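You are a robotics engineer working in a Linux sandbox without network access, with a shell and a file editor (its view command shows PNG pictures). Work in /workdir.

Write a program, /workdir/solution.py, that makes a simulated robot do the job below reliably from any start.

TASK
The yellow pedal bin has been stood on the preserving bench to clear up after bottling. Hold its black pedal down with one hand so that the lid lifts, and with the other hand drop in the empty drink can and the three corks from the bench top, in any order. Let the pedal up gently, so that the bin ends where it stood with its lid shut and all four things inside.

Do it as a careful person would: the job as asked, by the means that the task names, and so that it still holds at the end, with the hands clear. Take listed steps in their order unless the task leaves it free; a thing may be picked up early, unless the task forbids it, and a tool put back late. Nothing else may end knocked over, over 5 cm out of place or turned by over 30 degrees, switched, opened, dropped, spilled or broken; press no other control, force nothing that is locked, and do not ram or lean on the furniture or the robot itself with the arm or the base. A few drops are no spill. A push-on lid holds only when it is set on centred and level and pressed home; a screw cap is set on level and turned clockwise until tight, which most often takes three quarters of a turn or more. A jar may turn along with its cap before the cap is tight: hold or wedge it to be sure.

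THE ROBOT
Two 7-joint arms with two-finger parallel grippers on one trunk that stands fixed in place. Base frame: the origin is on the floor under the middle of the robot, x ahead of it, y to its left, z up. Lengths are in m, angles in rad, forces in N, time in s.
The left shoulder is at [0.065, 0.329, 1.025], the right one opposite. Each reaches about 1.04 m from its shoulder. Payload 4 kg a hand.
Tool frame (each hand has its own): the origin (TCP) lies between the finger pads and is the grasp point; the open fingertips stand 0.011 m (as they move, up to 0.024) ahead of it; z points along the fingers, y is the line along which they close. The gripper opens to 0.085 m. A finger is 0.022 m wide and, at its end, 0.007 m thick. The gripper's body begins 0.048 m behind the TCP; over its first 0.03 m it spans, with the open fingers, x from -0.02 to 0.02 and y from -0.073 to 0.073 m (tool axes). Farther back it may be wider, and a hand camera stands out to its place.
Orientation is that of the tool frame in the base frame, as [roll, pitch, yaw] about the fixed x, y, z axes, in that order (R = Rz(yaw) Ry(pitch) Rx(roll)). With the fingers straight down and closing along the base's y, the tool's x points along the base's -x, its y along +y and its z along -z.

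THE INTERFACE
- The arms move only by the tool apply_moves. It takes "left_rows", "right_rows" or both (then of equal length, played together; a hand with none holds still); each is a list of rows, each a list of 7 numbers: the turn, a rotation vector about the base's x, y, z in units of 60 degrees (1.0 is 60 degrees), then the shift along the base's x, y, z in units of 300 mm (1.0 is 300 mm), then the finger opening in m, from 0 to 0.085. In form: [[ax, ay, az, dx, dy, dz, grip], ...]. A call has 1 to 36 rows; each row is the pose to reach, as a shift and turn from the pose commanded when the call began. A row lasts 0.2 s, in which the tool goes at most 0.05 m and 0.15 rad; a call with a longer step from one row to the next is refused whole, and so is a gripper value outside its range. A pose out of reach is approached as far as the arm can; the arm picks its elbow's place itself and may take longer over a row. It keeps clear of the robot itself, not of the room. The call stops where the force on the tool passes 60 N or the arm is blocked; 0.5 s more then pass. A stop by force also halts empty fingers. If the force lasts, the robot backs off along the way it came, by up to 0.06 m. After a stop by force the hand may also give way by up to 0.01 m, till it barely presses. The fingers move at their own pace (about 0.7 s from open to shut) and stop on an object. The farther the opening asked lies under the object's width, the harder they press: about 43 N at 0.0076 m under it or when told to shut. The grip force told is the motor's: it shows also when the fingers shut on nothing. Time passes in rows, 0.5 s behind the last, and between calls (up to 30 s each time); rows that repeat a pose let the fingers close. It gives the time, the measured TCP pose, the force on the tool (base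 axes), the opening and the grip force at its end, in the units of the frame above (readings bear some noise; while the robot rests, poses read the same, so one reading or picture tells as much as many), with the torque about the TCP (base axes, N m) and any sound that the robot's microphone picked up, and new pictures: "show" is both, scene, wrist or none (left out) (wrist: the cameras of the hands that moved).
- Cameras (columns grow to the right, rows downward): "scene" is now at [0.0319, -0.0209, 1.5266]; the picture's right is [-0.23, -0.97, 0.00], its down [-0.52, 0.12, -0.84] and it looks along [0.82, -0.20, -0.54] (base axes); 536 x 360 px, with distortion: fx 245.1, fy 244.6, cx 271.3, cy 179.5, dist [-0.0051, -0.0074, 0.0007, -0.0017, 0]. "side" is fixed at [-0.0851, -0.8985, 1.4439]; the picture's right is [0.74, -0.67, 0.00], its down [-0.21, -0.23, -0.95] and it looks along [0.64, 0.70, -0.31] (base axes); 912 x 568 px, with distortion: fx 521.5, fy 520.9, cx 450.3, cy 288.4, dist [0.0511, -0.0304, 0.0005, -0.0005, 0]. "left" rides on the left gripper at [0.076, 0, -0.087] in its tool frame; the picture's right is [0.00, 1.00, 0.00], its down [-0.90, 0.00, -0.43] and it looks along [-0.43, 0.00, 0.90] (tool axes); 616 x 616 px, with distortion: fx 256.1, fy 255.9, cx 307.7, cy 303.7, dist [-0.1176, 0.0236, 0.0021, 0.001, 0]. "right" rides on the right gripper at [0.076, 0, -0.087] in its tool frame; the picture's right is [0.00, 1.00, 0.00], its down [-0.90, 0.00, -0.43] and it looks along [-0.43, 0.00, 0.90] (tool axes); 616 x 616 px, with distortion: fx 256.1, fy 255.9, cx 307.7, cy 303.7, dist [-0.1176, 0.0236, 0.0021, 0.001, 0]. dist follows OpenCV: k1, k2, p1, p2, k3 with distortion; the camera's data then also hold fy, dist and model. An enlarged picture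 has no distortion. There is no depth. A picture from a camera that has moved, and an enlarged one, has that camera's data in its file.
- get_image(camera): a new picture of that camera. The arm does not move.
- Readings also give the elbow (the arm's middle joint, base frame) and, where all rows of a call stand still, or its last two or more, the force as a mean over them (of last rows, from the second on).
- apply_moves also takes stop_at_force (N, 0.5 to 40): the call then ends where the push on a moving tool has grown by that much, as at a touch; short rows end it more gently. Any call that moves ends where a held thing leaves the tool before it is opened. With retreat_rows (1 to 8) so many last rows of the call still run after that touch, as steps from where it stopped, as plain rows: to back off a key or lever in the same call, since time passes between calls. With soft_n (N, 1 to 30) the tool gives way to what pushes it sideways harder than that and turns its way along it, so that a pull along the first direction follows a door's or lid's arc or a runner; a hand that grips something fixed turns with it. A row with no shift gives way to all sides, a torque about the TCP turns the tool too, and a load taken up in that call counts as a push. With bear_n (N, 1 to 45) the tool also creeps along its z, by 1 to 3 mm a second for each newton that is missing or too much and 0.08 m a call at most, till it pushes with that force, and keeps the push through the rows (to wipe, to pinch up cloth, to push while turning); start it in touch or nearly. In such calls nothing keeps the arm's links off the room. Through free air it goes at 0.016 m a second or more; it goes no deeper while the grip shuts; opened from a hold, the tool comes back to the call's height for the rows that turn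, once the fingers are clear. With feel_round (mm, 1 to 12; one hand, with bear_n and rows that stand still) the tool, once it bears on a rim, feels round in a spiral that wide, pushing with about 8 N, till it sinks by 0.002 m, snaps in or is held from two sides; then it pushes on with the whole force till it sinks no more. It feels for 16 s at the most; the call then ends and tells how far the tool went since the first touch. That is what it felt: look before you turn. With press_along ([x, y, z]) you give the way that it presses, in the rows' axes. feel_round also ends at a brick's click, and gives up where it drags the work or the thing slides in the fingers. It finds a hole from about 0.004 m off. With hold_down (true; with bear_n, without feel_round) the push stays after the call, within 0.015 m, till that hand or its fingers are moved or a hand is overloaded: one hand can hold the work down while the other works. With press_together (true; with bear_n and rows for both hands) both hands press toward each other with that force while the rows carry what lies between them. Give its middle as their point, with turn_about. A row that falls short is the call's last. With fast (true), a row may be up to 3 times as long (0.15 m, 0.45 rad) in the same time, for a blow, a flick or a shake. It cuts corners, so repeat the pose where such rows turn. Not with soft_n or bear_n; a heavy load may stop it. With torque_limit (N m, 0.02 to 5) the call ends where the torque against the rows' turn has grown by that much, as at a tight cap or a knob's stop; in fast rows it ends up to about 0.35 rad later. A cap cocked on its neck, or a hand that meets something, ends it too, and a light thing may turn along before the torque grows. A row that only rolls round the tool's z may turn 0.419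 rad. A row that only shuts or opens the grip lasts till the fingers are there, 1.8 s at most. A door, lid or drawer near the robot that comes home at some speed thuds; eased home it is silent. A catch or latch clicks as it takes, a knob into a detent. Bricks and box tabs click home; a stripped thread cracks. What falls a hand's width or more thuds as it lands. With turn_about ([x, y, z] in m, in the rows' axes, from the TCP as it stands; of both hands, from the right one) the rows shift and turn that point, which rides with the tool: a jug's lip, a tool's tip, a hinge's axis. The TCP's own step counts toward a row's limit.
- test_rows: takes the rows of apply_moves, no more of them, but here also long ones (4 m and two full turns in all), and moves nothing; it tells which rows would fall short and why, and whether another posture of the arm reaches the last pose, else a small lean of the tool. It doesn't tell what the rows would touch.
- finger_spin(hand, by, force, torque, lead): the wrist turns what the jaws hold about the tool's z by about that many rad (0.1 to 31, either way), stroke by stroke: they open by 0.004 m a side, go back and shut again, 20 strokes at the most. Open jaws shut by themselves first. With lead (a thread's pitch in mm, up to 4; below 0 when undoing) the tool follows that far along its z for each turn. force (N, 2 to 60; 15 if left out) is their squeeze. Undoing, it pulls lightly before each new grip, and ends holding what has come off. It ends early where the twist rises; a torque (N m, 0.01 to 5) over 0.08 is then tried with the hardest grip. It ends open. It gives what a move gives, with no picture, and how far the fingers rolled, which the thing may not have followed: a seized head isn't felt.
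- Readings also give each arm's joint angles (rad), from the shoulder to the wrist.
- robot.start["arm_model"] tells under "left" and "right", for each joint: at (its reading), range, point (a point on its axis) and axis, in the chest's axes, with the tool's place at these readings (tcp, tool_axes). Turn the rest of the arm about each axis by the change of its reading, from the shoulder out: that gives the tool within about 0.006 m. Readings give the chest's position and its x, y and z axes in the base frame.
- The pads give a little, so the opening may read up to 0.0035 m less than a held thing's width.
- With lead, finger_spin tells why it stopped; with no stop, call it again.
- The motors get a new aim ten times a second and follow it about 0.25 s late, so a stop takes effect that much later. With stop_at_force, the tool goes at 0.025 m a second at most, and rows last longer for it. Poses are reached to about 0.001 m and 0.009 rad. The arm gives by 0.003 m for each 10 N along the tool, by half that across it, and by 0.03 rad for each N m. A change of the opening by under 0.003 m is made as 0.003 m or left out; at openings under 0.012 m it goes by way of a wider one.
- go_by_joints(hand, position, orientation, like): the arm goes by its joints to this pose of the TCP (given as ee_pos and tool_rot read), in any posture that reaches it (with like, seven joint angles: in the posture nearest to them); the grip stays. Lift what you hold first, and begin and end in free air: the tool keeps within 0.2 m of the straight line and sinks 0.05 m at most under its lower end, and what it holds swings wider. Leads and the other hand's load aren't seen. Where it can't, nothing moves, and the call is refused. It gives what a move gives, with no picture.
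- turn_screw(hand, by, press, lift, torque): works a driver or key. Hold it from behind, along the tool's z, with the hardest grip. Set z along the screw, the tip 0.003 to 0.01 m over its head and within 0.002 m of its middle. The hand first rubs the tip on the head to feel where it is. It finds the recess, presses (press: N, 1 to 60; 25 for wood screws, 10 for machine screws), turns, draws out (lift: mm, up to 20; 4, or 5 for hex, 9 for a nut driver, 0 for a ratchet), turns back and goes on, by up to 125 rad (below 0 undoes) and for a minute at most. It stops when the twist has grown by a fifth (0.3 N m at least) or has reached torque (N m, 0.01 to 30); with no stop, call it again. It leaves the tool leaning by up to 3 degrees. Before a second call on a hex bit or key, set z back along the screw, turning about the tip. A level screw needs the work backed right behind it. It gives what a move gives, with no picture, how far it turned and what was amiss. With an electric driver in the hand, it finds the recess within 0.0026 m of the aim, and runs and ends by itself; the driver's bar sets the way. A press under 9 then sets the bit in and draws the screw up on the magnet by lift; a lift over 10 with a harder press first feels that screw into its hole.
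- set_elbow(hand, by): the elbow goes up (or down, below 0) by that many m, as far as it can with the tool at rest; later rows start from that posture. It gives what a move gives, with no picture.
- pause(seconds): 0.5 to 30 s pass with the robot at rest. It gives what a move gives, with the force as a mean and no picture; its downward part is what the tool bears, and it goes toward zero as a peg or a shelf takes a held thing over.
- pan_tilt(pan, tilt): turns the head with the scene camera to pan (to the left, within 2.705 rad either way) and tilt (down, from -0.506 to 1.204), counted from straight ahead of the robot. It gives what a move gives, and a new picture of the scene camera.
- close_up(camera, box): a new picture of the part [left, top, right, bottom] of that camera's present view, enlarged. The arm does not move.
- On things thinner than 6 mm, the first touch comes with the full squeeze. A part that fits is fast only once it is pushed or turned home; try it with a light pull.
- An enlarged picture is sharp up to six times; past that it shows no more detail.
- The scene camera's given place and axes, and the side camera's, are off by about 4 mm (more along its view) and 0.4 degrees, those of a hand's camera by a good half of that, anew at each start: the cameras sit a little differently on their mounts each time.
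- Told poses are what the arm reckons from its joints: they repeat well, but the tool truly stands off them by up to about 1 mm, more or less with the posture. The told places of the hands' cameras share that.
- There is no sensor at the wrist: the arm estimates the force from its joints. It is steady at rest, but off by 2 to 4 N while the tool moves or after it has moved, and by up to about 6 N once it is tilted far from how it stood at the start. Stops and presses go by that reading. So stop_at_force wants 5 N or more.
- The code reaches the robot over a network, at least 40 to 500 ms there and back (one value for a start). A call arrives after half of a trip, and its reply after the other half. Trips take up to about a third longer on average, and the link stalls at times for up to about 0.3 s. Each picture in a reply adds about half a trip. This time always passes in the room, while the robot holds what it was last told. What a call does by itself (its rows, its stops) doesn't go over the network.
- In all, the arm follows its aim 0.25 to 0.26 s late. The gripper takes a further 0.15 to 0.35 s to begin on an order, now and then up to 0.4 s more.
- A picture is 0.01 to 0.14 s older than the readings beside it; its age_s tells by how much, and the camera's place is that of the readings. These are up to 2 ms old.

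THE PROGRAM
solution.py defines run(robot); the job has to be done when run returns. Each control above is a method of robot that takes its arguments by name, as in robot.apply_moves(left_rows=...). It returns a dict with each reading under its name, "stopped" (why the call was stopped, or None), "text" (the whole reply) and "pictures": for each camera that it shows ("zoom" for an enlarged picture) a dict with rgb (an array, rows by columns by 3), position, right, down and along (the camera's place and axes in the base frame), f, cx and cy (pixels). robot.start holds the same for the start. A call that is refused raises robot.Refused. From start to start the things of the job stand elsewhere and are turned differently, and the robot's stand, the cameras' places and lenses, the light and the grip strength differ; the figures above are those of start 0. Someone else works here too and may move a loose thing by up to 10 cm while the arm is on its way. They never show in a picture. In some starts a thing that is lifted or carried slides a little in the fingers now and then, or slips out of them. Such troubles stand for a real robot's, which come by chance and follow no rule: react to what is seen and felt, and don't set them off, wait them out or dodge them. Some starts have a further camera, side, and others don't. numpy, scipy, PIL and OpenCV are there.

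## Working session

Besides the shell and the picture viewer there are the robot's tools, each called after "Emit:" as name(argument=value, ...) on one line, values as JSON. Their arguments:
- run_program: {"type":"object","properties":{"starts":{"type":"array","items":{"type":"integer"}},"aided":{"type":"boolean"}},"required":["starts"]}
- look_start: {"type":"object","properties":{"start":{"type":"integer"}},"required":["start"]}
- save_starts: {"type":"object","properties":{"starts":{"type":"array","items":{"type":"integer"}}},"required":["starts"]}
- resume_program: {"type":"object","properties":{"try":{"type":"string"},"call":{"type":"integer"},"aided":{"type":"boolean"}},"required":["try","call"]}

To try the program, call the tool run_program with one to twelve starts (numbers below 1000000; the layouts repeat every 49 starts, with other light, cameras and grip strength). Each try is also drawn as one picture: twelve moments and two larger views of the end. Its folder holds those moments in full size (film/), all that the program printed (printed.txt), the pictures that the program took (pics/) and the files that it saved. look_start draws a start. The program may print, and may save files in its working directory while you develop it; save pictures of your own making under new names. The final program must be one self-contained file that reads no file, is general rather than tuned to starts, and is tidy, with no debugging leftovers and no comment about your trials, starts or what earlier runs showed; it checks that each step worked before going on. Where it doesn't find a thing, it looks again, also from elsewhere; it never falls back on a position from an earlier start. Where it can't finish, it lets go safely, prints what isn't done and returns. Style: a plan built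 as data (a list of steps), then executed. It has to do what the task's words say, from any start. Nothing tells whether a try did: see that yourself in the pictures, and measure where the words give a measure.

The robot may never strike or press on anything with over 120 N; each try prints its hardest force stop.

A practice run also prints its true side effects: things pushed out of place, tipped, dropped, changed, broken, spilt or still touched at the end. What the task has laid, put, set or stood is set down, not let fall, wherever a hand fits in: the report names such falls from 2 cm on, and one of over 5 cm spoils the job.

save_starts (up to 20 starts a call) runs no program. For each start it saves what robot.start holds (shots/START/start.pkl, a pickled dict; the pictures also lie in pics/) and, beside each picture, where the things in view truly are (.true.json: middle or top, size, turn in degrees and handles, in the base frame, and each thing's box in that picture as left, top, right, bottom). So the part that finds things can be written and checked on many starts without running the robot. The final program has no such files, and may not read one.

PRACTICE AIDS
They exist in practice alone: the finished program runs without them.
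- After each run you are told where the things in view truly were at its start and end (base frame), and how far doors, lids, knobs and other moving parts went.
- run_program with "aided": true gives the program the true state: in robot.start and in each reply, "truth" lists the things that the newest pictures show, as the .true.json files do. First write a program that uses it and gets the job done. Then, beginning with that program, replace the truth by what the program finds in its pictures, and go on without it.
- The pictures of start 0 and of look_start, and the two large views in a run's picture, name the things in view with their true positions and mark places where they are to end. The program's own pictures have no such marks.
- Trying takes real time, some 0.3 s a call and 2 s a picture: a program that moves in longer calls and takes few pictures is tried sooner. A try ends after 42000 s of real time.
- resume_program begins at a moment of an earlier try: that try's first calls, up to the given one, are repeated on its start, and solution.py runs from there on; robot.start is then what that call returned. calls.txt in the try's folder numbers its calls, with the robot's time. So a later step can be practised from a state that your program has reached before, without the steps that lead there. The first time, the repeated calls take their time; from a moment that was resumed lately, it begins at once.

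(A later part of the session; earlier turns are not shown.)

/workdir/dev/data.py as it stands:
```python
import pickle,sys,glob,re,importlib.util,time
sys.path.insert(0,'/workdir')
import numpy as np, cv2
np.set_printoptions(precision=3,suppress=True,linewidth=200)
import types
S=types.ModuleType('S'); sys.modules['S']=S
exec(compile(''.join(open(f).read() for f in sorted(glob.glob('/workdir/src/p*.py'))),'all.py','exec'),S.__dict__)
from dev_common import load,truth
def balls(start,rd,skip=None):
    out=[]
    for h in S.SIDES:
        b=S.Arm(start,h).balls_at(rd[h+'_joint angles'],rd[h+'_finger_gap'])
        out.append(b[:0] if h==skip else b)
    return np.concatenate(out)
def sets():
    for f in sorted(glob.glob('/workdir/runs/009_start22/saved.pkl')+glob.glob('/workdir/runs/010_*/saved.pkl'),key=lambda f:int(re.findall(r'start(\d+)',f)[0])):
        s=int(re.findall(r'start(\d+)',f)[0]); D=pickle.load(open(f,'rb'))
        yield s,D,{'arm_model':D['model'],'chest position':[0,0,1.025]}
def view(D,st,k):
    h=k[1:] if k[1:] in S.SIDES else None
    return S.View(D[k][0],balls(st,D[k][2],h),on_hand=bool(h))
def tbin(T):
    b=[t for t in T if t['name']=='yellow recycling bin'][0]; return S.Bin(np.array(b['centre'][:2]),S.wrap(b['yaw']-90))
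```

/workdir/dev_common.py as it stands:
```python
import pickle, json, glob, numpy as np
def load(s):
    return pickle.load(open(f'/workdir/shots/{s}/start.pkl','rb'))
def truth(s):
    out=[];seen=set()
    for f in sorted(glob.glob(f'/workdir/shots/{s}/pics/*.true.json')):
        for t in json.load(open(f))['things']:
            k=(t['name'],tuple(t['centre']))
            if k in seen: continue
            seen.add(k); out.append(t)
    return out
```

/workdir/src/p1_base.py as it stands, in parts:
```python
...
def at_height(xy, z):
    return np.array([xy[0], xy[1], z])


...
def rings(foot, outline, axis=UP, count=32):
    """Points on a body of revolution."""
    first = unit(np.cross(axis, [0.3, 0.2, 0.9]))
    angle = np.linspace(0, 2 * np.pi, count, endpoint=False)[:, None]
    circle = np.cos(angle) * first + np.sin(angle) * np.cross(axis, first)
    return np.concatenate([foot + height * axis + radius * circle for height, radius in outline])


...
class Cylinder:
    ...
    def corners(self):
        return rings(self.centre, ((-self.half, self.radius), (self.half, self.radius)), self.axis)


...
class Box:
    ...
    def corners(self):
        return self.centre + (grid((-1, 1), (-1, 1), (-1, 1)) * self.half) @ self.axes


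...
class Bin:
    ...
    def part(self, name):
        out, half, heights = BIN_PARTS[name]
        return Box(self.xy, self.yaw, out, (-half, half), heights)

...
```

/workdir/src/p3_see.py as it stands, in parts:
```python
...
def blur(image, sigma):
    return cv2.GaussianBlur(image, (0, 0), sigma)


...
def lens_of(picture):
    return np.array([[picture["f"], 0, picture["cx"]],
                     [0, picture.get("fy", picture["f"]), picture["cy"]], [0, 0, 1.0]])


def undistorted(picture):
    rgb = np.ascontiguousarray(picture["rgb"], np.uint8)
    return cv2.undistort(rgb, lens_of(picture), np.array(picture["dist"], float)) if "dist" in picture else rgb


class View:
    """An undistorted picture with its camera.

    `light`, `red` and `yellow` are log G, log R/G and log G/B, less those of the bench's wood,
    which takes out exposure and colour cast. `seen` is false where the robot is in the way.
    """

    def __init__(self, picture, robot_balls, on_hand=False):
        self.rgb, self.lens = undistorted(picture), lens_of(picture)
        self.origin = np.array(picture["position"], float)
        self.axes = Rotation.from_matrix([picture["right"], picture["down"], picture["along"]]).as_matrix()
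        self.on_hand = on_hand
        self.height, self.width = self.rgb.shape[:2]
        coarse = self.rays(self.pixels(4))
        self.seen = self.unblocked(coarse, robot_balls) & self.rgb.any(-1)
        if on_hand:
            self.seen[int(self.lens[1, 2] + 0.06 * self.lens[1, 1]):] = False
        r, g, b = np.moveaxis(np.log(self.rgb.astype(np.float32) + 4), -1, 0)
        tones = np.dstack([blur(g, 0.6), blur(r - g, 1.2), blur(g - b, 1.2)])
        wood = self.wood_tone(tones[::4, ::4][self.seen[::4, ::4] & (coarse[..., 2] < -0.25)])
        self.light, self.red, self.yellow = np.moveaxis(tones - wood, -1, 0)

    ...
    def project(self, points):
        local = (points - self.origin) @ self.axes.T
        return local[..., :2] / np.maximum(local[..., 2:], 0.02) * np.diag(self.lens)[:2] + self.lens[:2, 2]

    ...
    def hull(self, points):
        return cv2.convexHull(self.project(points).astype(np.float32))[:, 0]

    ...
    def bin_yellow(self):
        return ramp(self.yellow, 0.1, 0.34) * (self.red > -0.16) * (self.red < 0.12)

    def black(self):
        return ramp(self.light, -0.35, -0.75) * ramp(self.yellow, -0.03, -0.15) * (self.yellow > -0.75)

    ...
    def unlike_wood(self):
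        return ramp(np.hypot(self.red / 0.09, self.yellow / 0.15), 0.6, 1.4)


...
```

View /workdir/view/a.png

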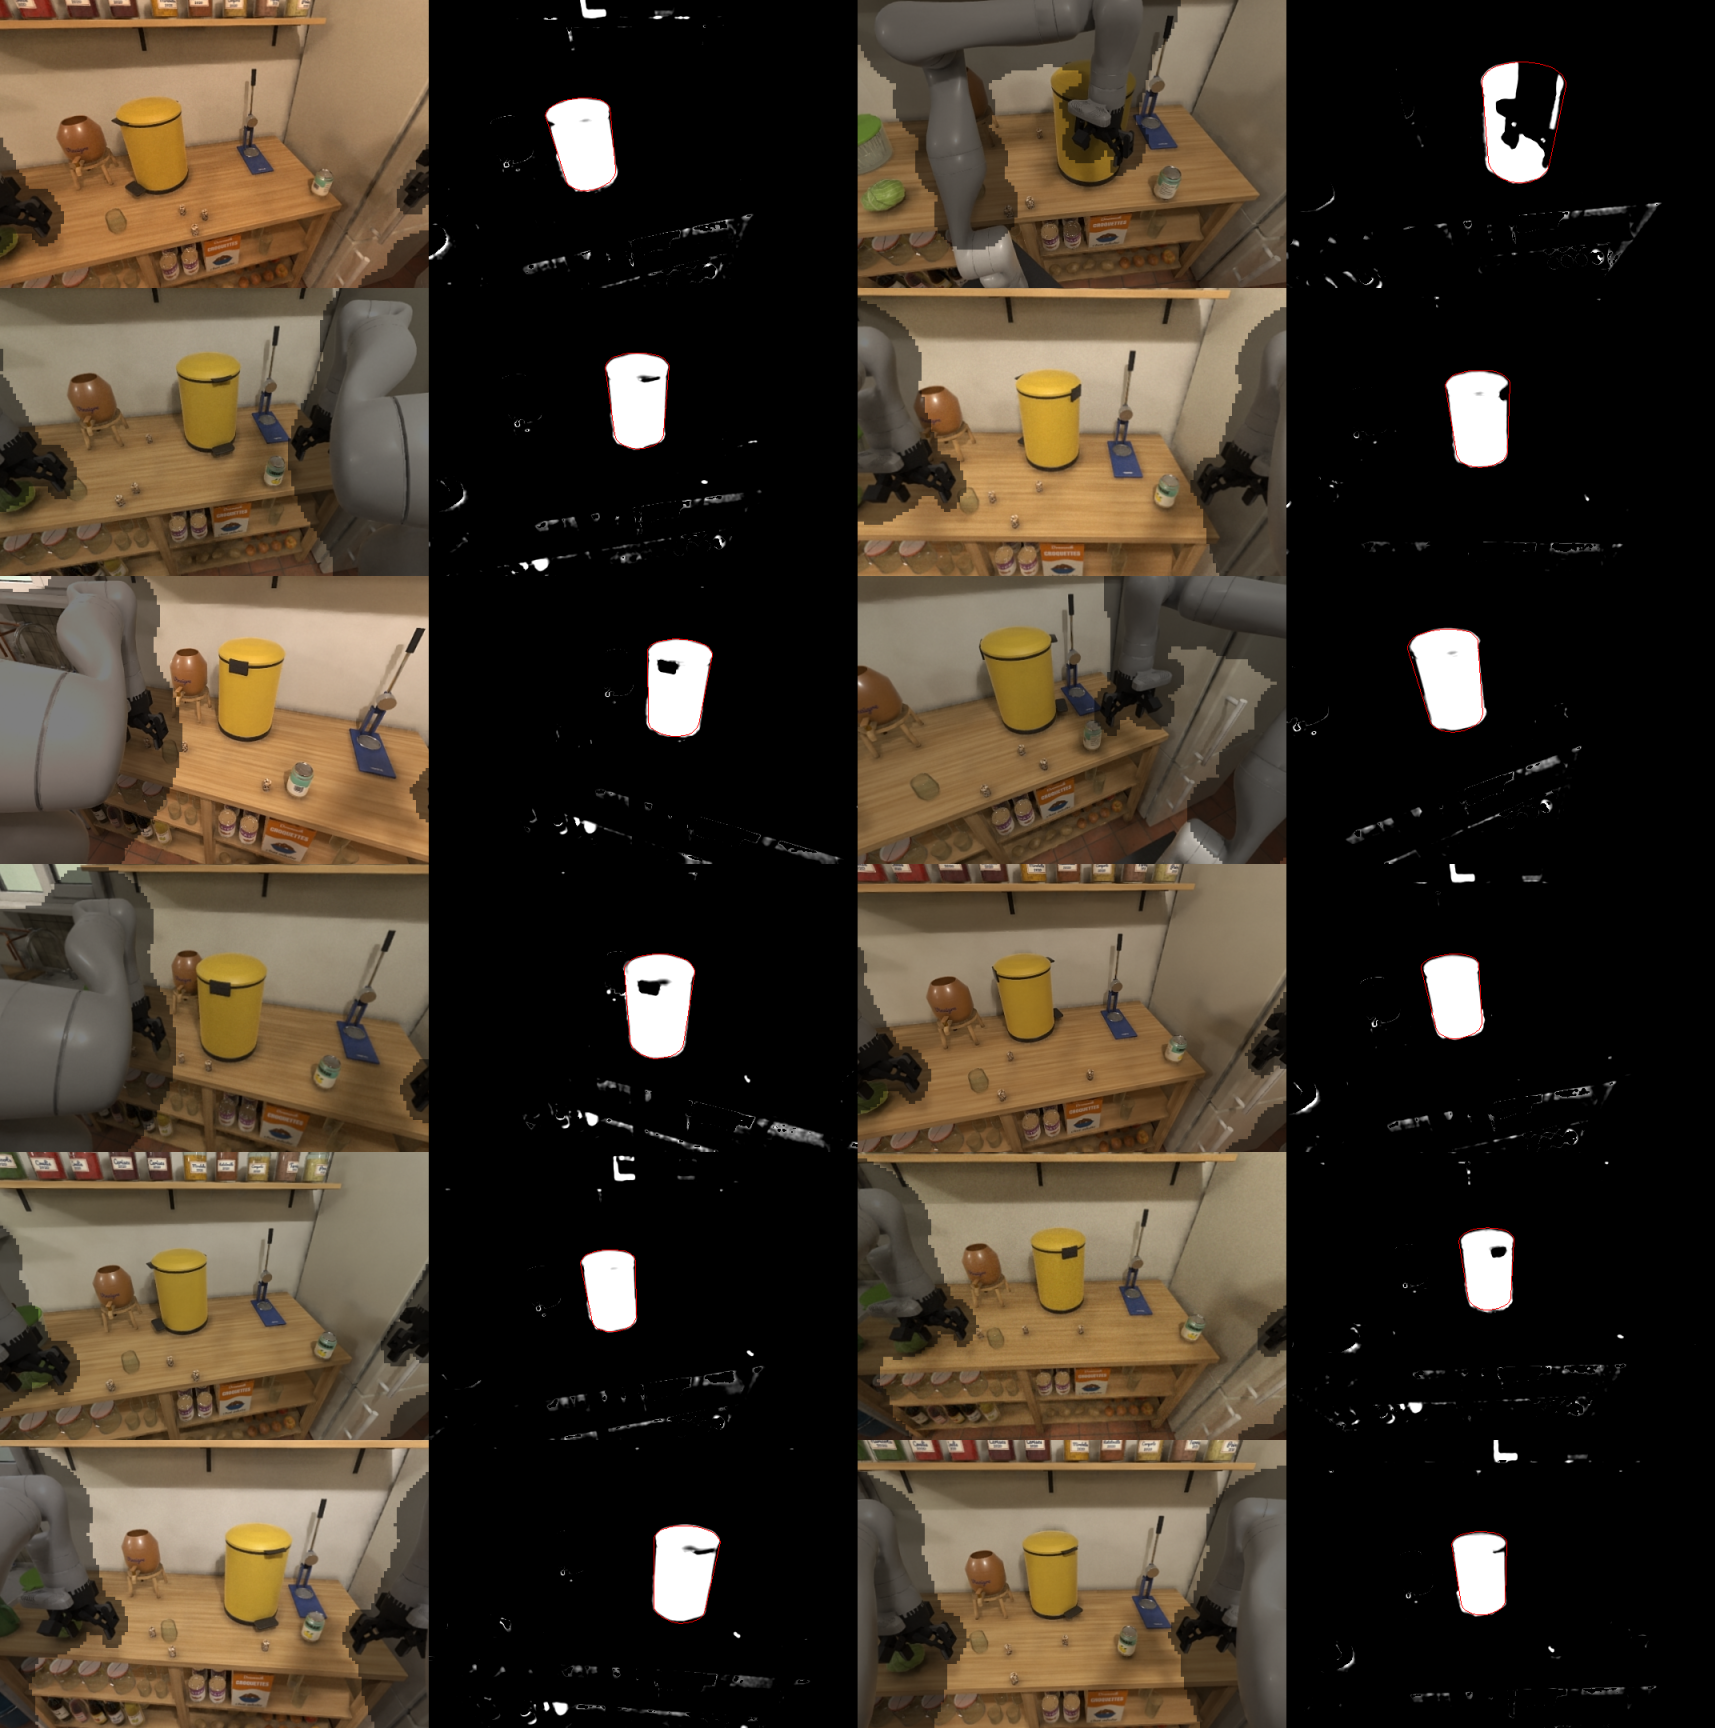

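```bash
cd /workdir/dev; cat > t_dbg.py <<'E'
from data import *
ims=[]
for s,D,st in sets():
    if s not in (0,2,5,6,9): continue
    tb=tbin(D['over'][1]); row=[]
    for k in ('t00','t01','t11','bleft','bright'):
        if k not in D: continue
        v=view(D,st,k)
        h=v.hull(S.rings(S.at_height(tb.xy,.86),((0,.18),(.39,.18))))
        x0,y0=np.maximum(h.min(0),0).astype(int); x1,y1=np.minimum(h.max(0),[v.width,v.height]).astype(int)
        if x1-x0<100 or y1-y0<60: continue
        o=v.rgb.copy(); m=np.dstack([v.black()*255,v.bin_yellow()*120,v.black()*255]).astype(np.uint8)
        for n in S.BIN_PARTS: cv2.polylines(m,[np.int32(v.hull(tb.part(n).corners()))],True,(255,255,255))
        cv2.polylines(m,[np.int32(v.hull(S.rings(S.at_height(tb.xy,.86),S.BIN_YELLOW)))],True,(255,0,0))
        c=np.hstack([o[y0:y1,x0:x1],m[y0:y1,x0:x1]]); f=min(330/c.shape[0],500/c.shape[1]); c=cv2.resize(c,None,fx=f,fy=f)
        p=np.zeros((330,500,3),np.uint8); p[:c.shape[0],:c.shape[1]]=c[:330,:500]; row.append(p)
    row=(row+[row[0]*0]*4)[:4]; ims.append(np.hstack(row))
cv2.imwrite('../view/a.png',np.vstack(ims)[...,::-1])
E
python3 t_dbg.py
```

```text
(no output)
```

View /workdir/view/a.png

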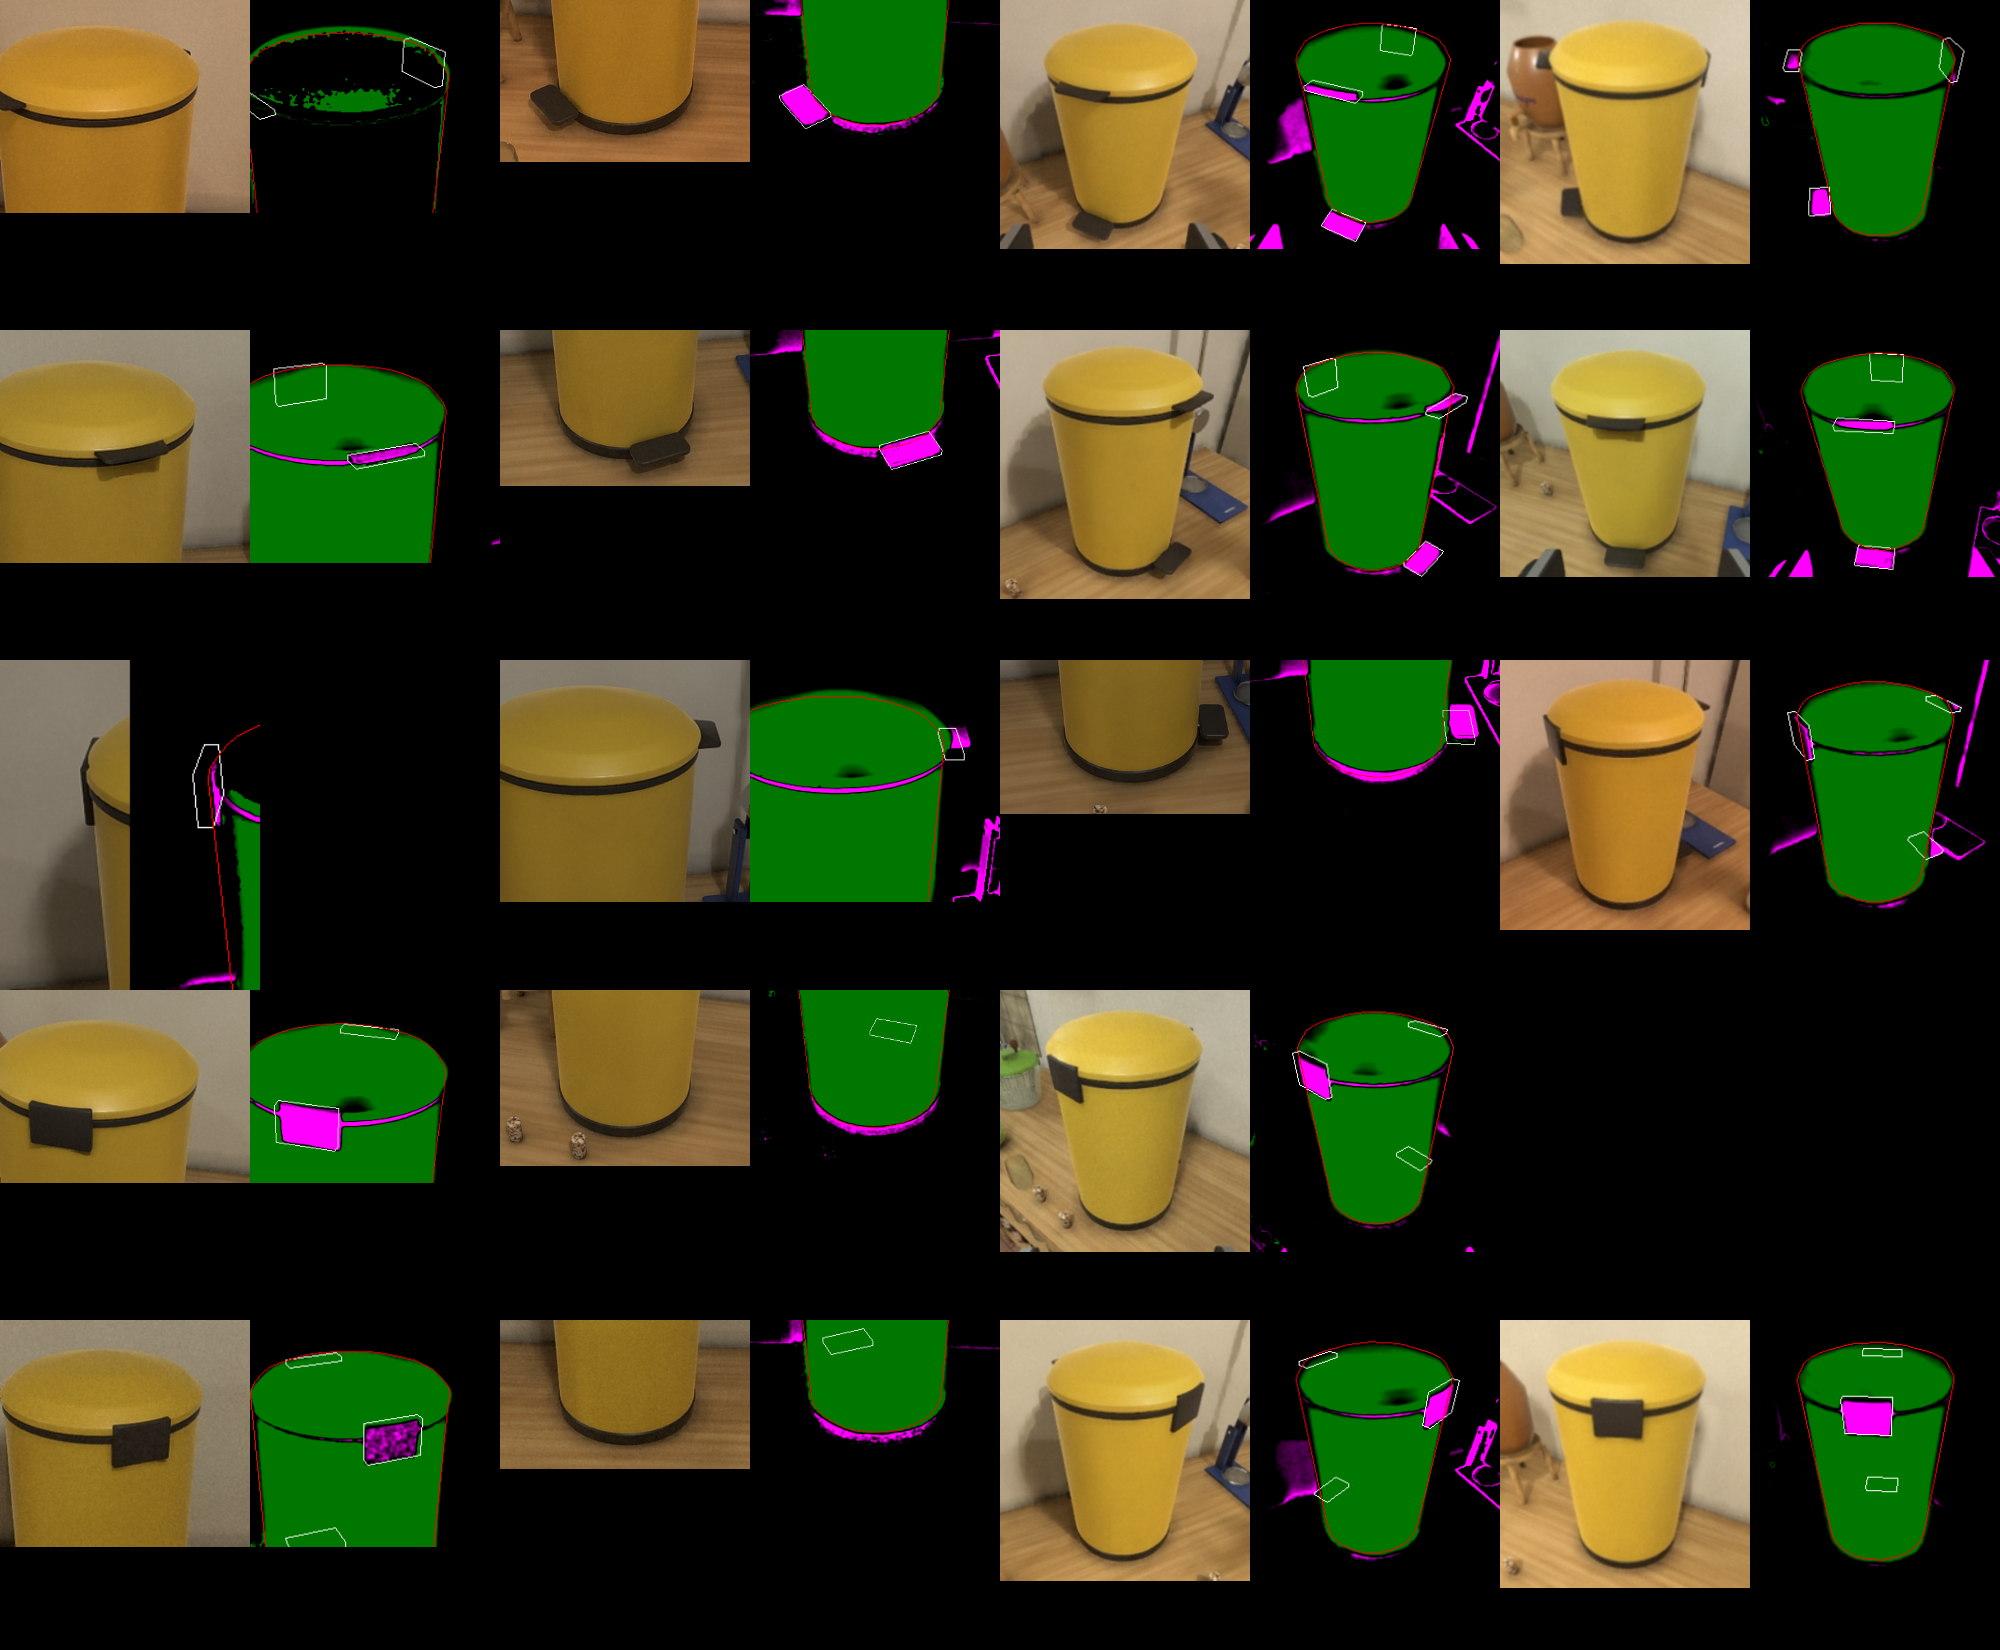

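```bash
cd /workdir; python3 - <<'E'
import re
p='src/p3_see.py'; s=open(p).read()
s=s.replace('''class View:
''','''def mosaic(picture, zooms, times=3):
    """A picture, enlarged, with sharper pictures of its parts pasted in."""
    rgb = cv2.resize(undistorted(picture), None, fx=times, fy=times, interpolation=cv2.INTER_CUBIC)
    whole = {key: picture[key] for key in ("position", "right", "down", "along")}
    whole.update(rgb=rgb, f=times * picture["f"], fy=times * picture.get("fy", picture["f"]),
                 cx=times * (picture["cx"] + 0.5) - 0.5, cy=times * (picture["cy"] + 0.5) - 0.5)
    for zoom in zooms:
        warp = lens_of(whole) @ axes_of(whole) @ axes_of(zoom).T @ np.linalg.inv(lens_of(zoom))
        tile = np.dstack([zoom["rgb"], np.full(zoom["rgb"].shape[:2], 255)]).astype(np.uint8)
        tile = cv2.warpPerspective(tile, warp, rgb.shape[1::-1])
        inside = tile[..., 3] == 255
        rgb[inside] = tile[inside, :3]
    return whole


class View:
''')
s=s.replace('''def undistorted(''','''def axes_of(picture):
    return Rotation.from_matrix([picture["right"], picture["down"], picture["along"]]).as_matrix()


def undistorted(''')
s=s.replace('''Rotation.from_matrix([picture["right"], picture["down"], picture["along"]]).as_matrix()
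        self.on_hand''','''axes_of(picture)
        self.on_hand''')
open(p,'w').write(s)
E
cd dev; cat >> data.py <<'E'
def head(D,st):
    return S.View(S.mosaic(D['over'][0],[D[k][0] for k in D if k[0]=='t' and k[1].isdigit()]),balls(st,D['over'][2]))
E
cat > t_dbg.py <<'E'
from data import *
ims=[]
for s,D,st in sets():
    if s not in (0,3,5,9): continue
    t=time.time(); v=head(D,st); print(time.time()-t)
    ims.append(v.rgb[300:900])
cv2.imwrite('../view/a.png',np.vstack(ims)[...,::-1])
E
python3 t_dbg.py
```

```text
0.20080089569091797
0.16733241081237793
0.16826415061950684
0.13667559623718262
```

View /workdir/view/a.png

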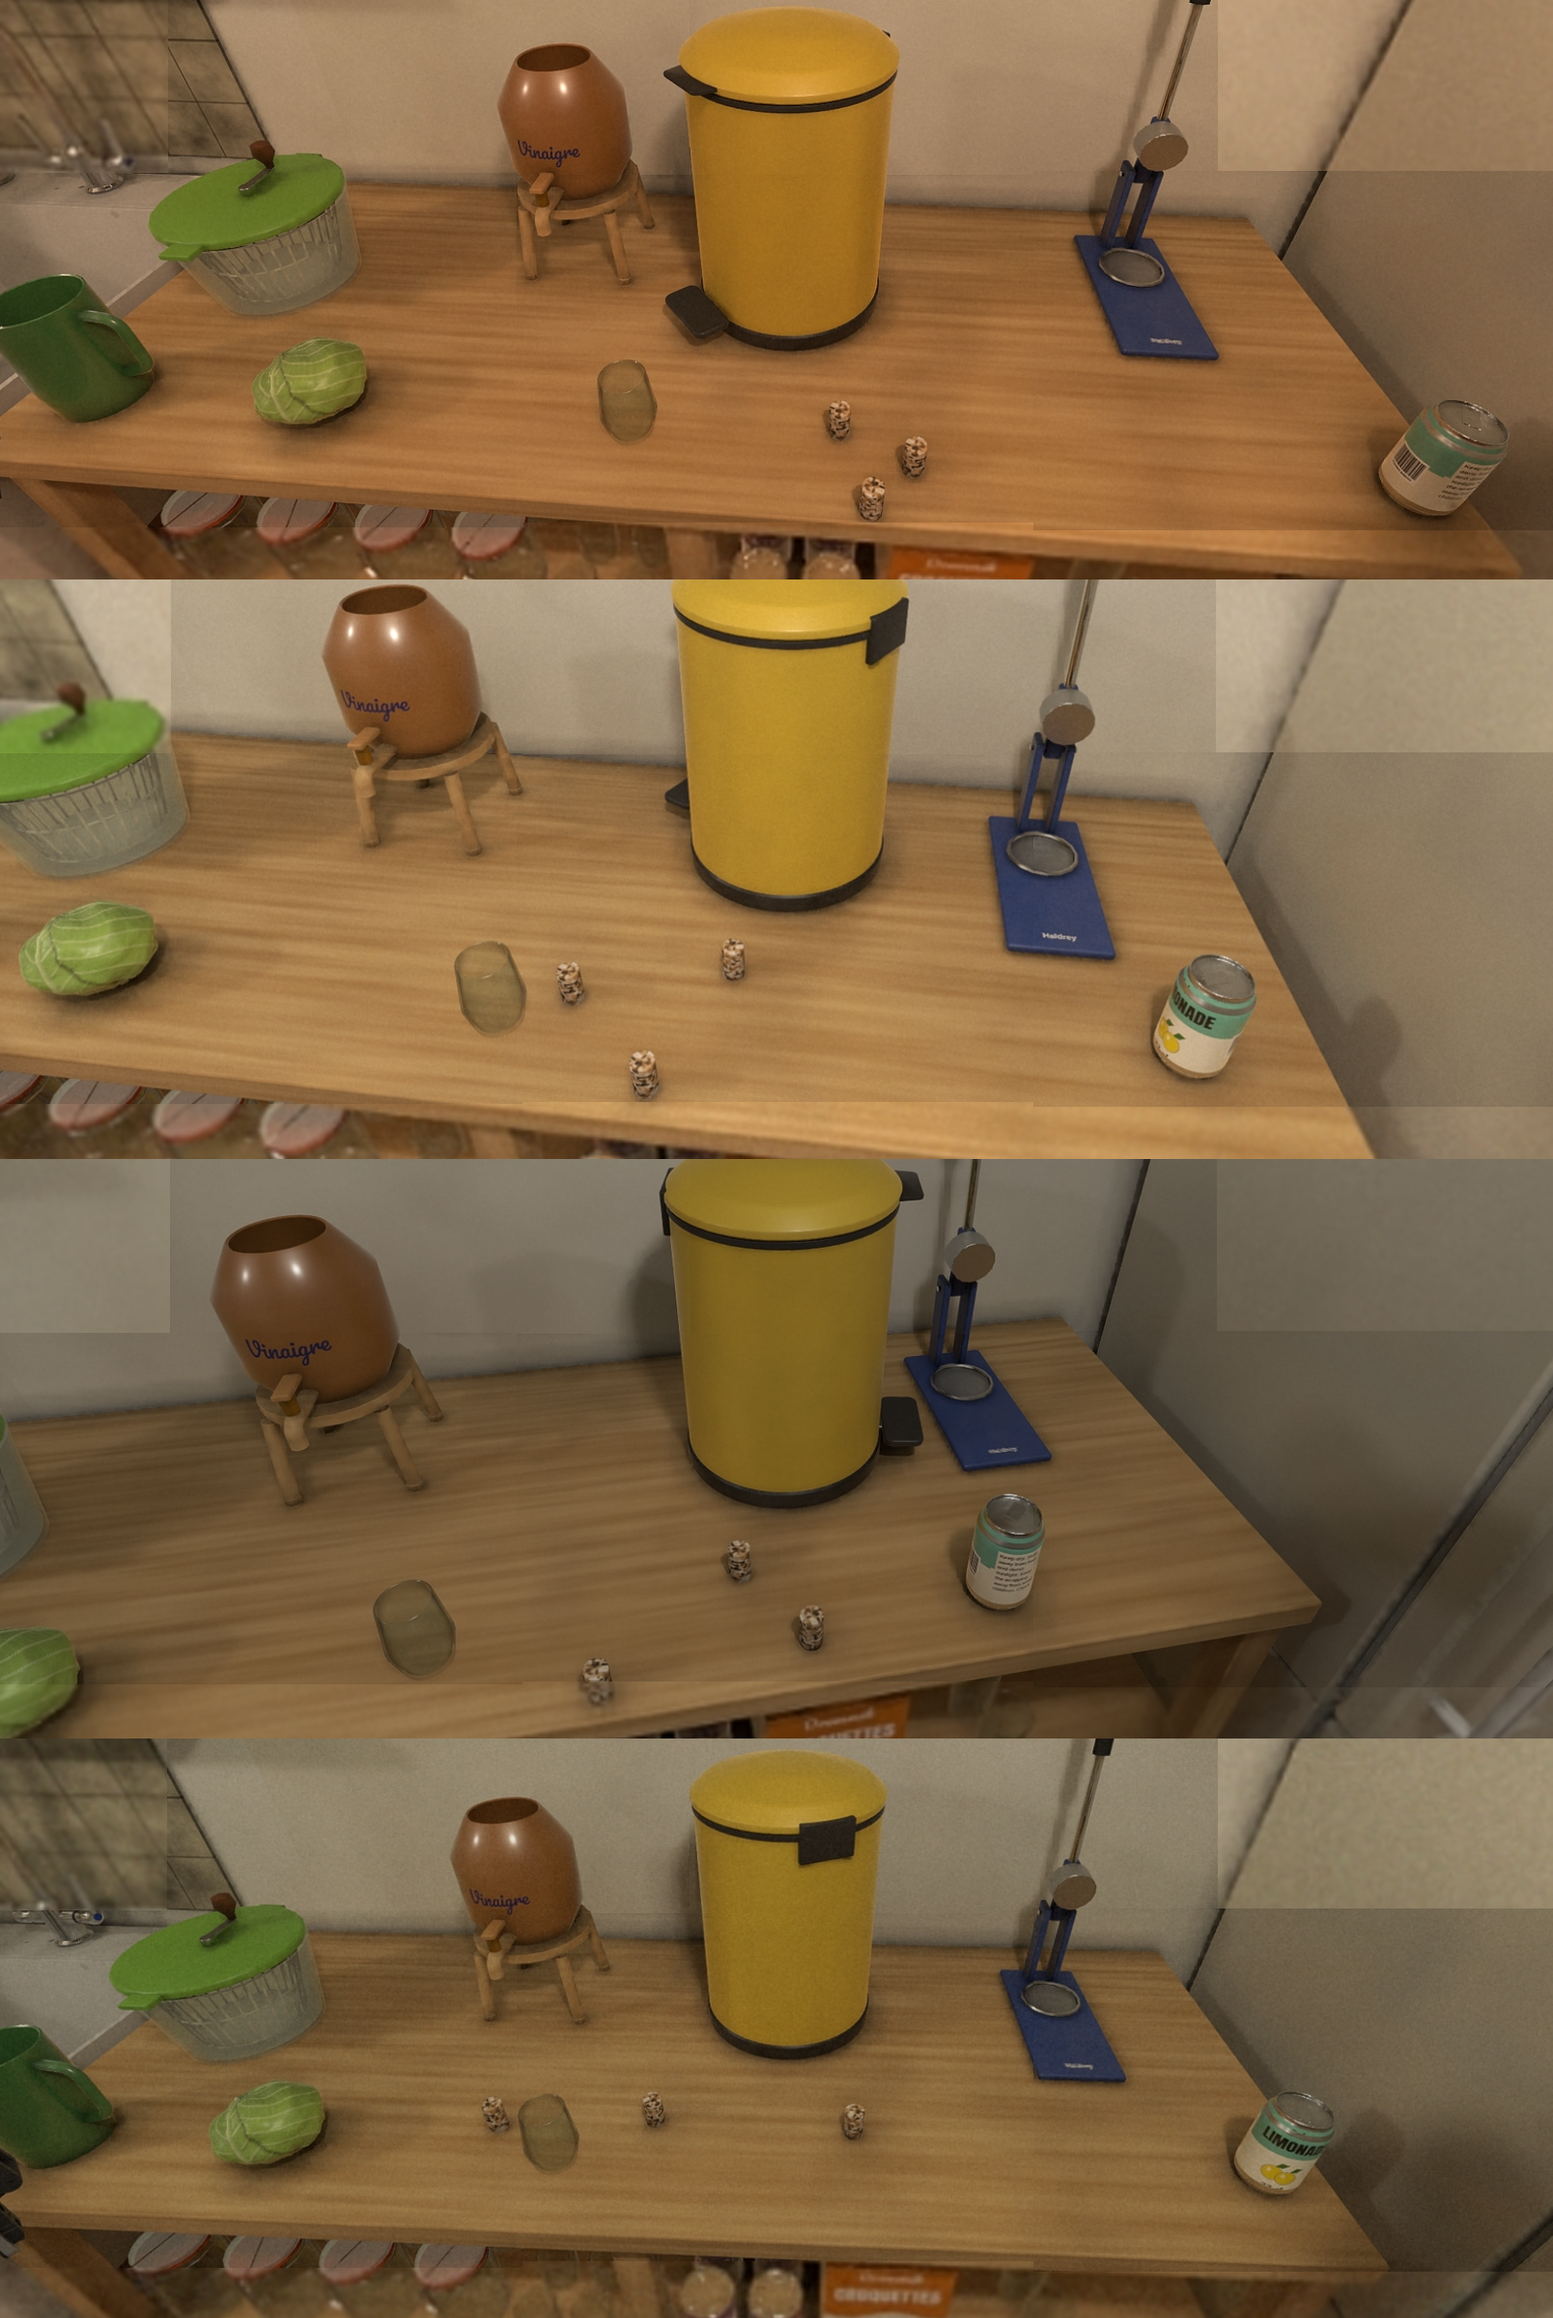

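```bash
cd /workdir/dev; cat > t_dbg.py <<'E'
from data import *
ims=[]
def speck(v,sig):
    L=v.light
    gx=cv2.Sobel(L,cv2.CV_32F,1,0)/8; gy=cv2.Sobel(L,cv2.CV_32F,0,1)/8
    a,b,c=[S.blur(x,sig) for x in (gx*gx,gx*gy,gy*gy)]
    return np.sqrt(np.maximum((a+c)/2-np.sqrt(((a-c)/2)**2+b*b),0))
def local(x,w,sig):
    f=4; xs=cv2.resize(x*w,None,fx=1/f,fy=1/f,interpolation=cv2.INTER_AREA); ws=cv2.resize(w,None,fx=1/f,fy=1/f,interpolation=cv2.INTER_AREA)
    return x-cv2.resize(S.blur(xs,sig/f)/(S.blur(ws,sig/f)+1e-3),x.shape[::-1])
for s,D,st in sets():
    if s not in (0,5,9,12): continue
    v=head(D,st); w=(v.unlike_wood()<.5).astype(np.float32)
    r=S.blur(local(v.red,w,50),2); y=S.blur(local(v.yellow,w,50),2)
    e=speck(v,3)
    m=np.dstack([np.clip(e/.08,0,1)*255,np.clip(-r/.1,0,1)*255,np.clip(-y/.2,0,1)*255]).astype(np.uint8)
    ims.append(m[440:860])
    for t in D['over'][1]:
        if t['name'] in('cork','vinegar cruet'):
            u,vv=v.project(np.array(t['centre'])).astype(int)
            if 0<u<1600 and vv<1070: print(s,t['name'],e[vv,u].round(3),r[vv,u].round(3),y[vv,u].round(3),'bg',np.median(e[w>0]).round(4))
cv2.imwrite('../view/a.png',np.vstack(ims)[...,::-1])
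E
python3 t_dbg.py
```

```text
0 cork 0.117 -0.019 -0.121 bg 0.0065
0 cork 0.114 -0.031 -0.123 bg 0.0065
0 cork 0.089 -0.036 -0.099 bg 0.0065
5 cork 0.068 -0.046 -0.151 bg 0.0042
5 cork 0.119 -0.021 -0.108 bg 0.0042
5 cork 0.035 -0.019 -0.081 bg 0.0042
9 cork 0.104 -0.031 -0.144 bg 0.0085
9 cork 0.106 0.038 -0.023 bg 0.0085
9 cork 0.088 0.005 -0.061 bg 0.0085
12 cork 0.121 0.019 -0.026 bg 0.0042
12 cork 0.087 0.012 -0.036 bg 0.0042
12 cork 0.095 0.011 -0.044 bg 0.0042
12 vinegar cruet 0.007 -0.092 0.001 bg 0.0042
```

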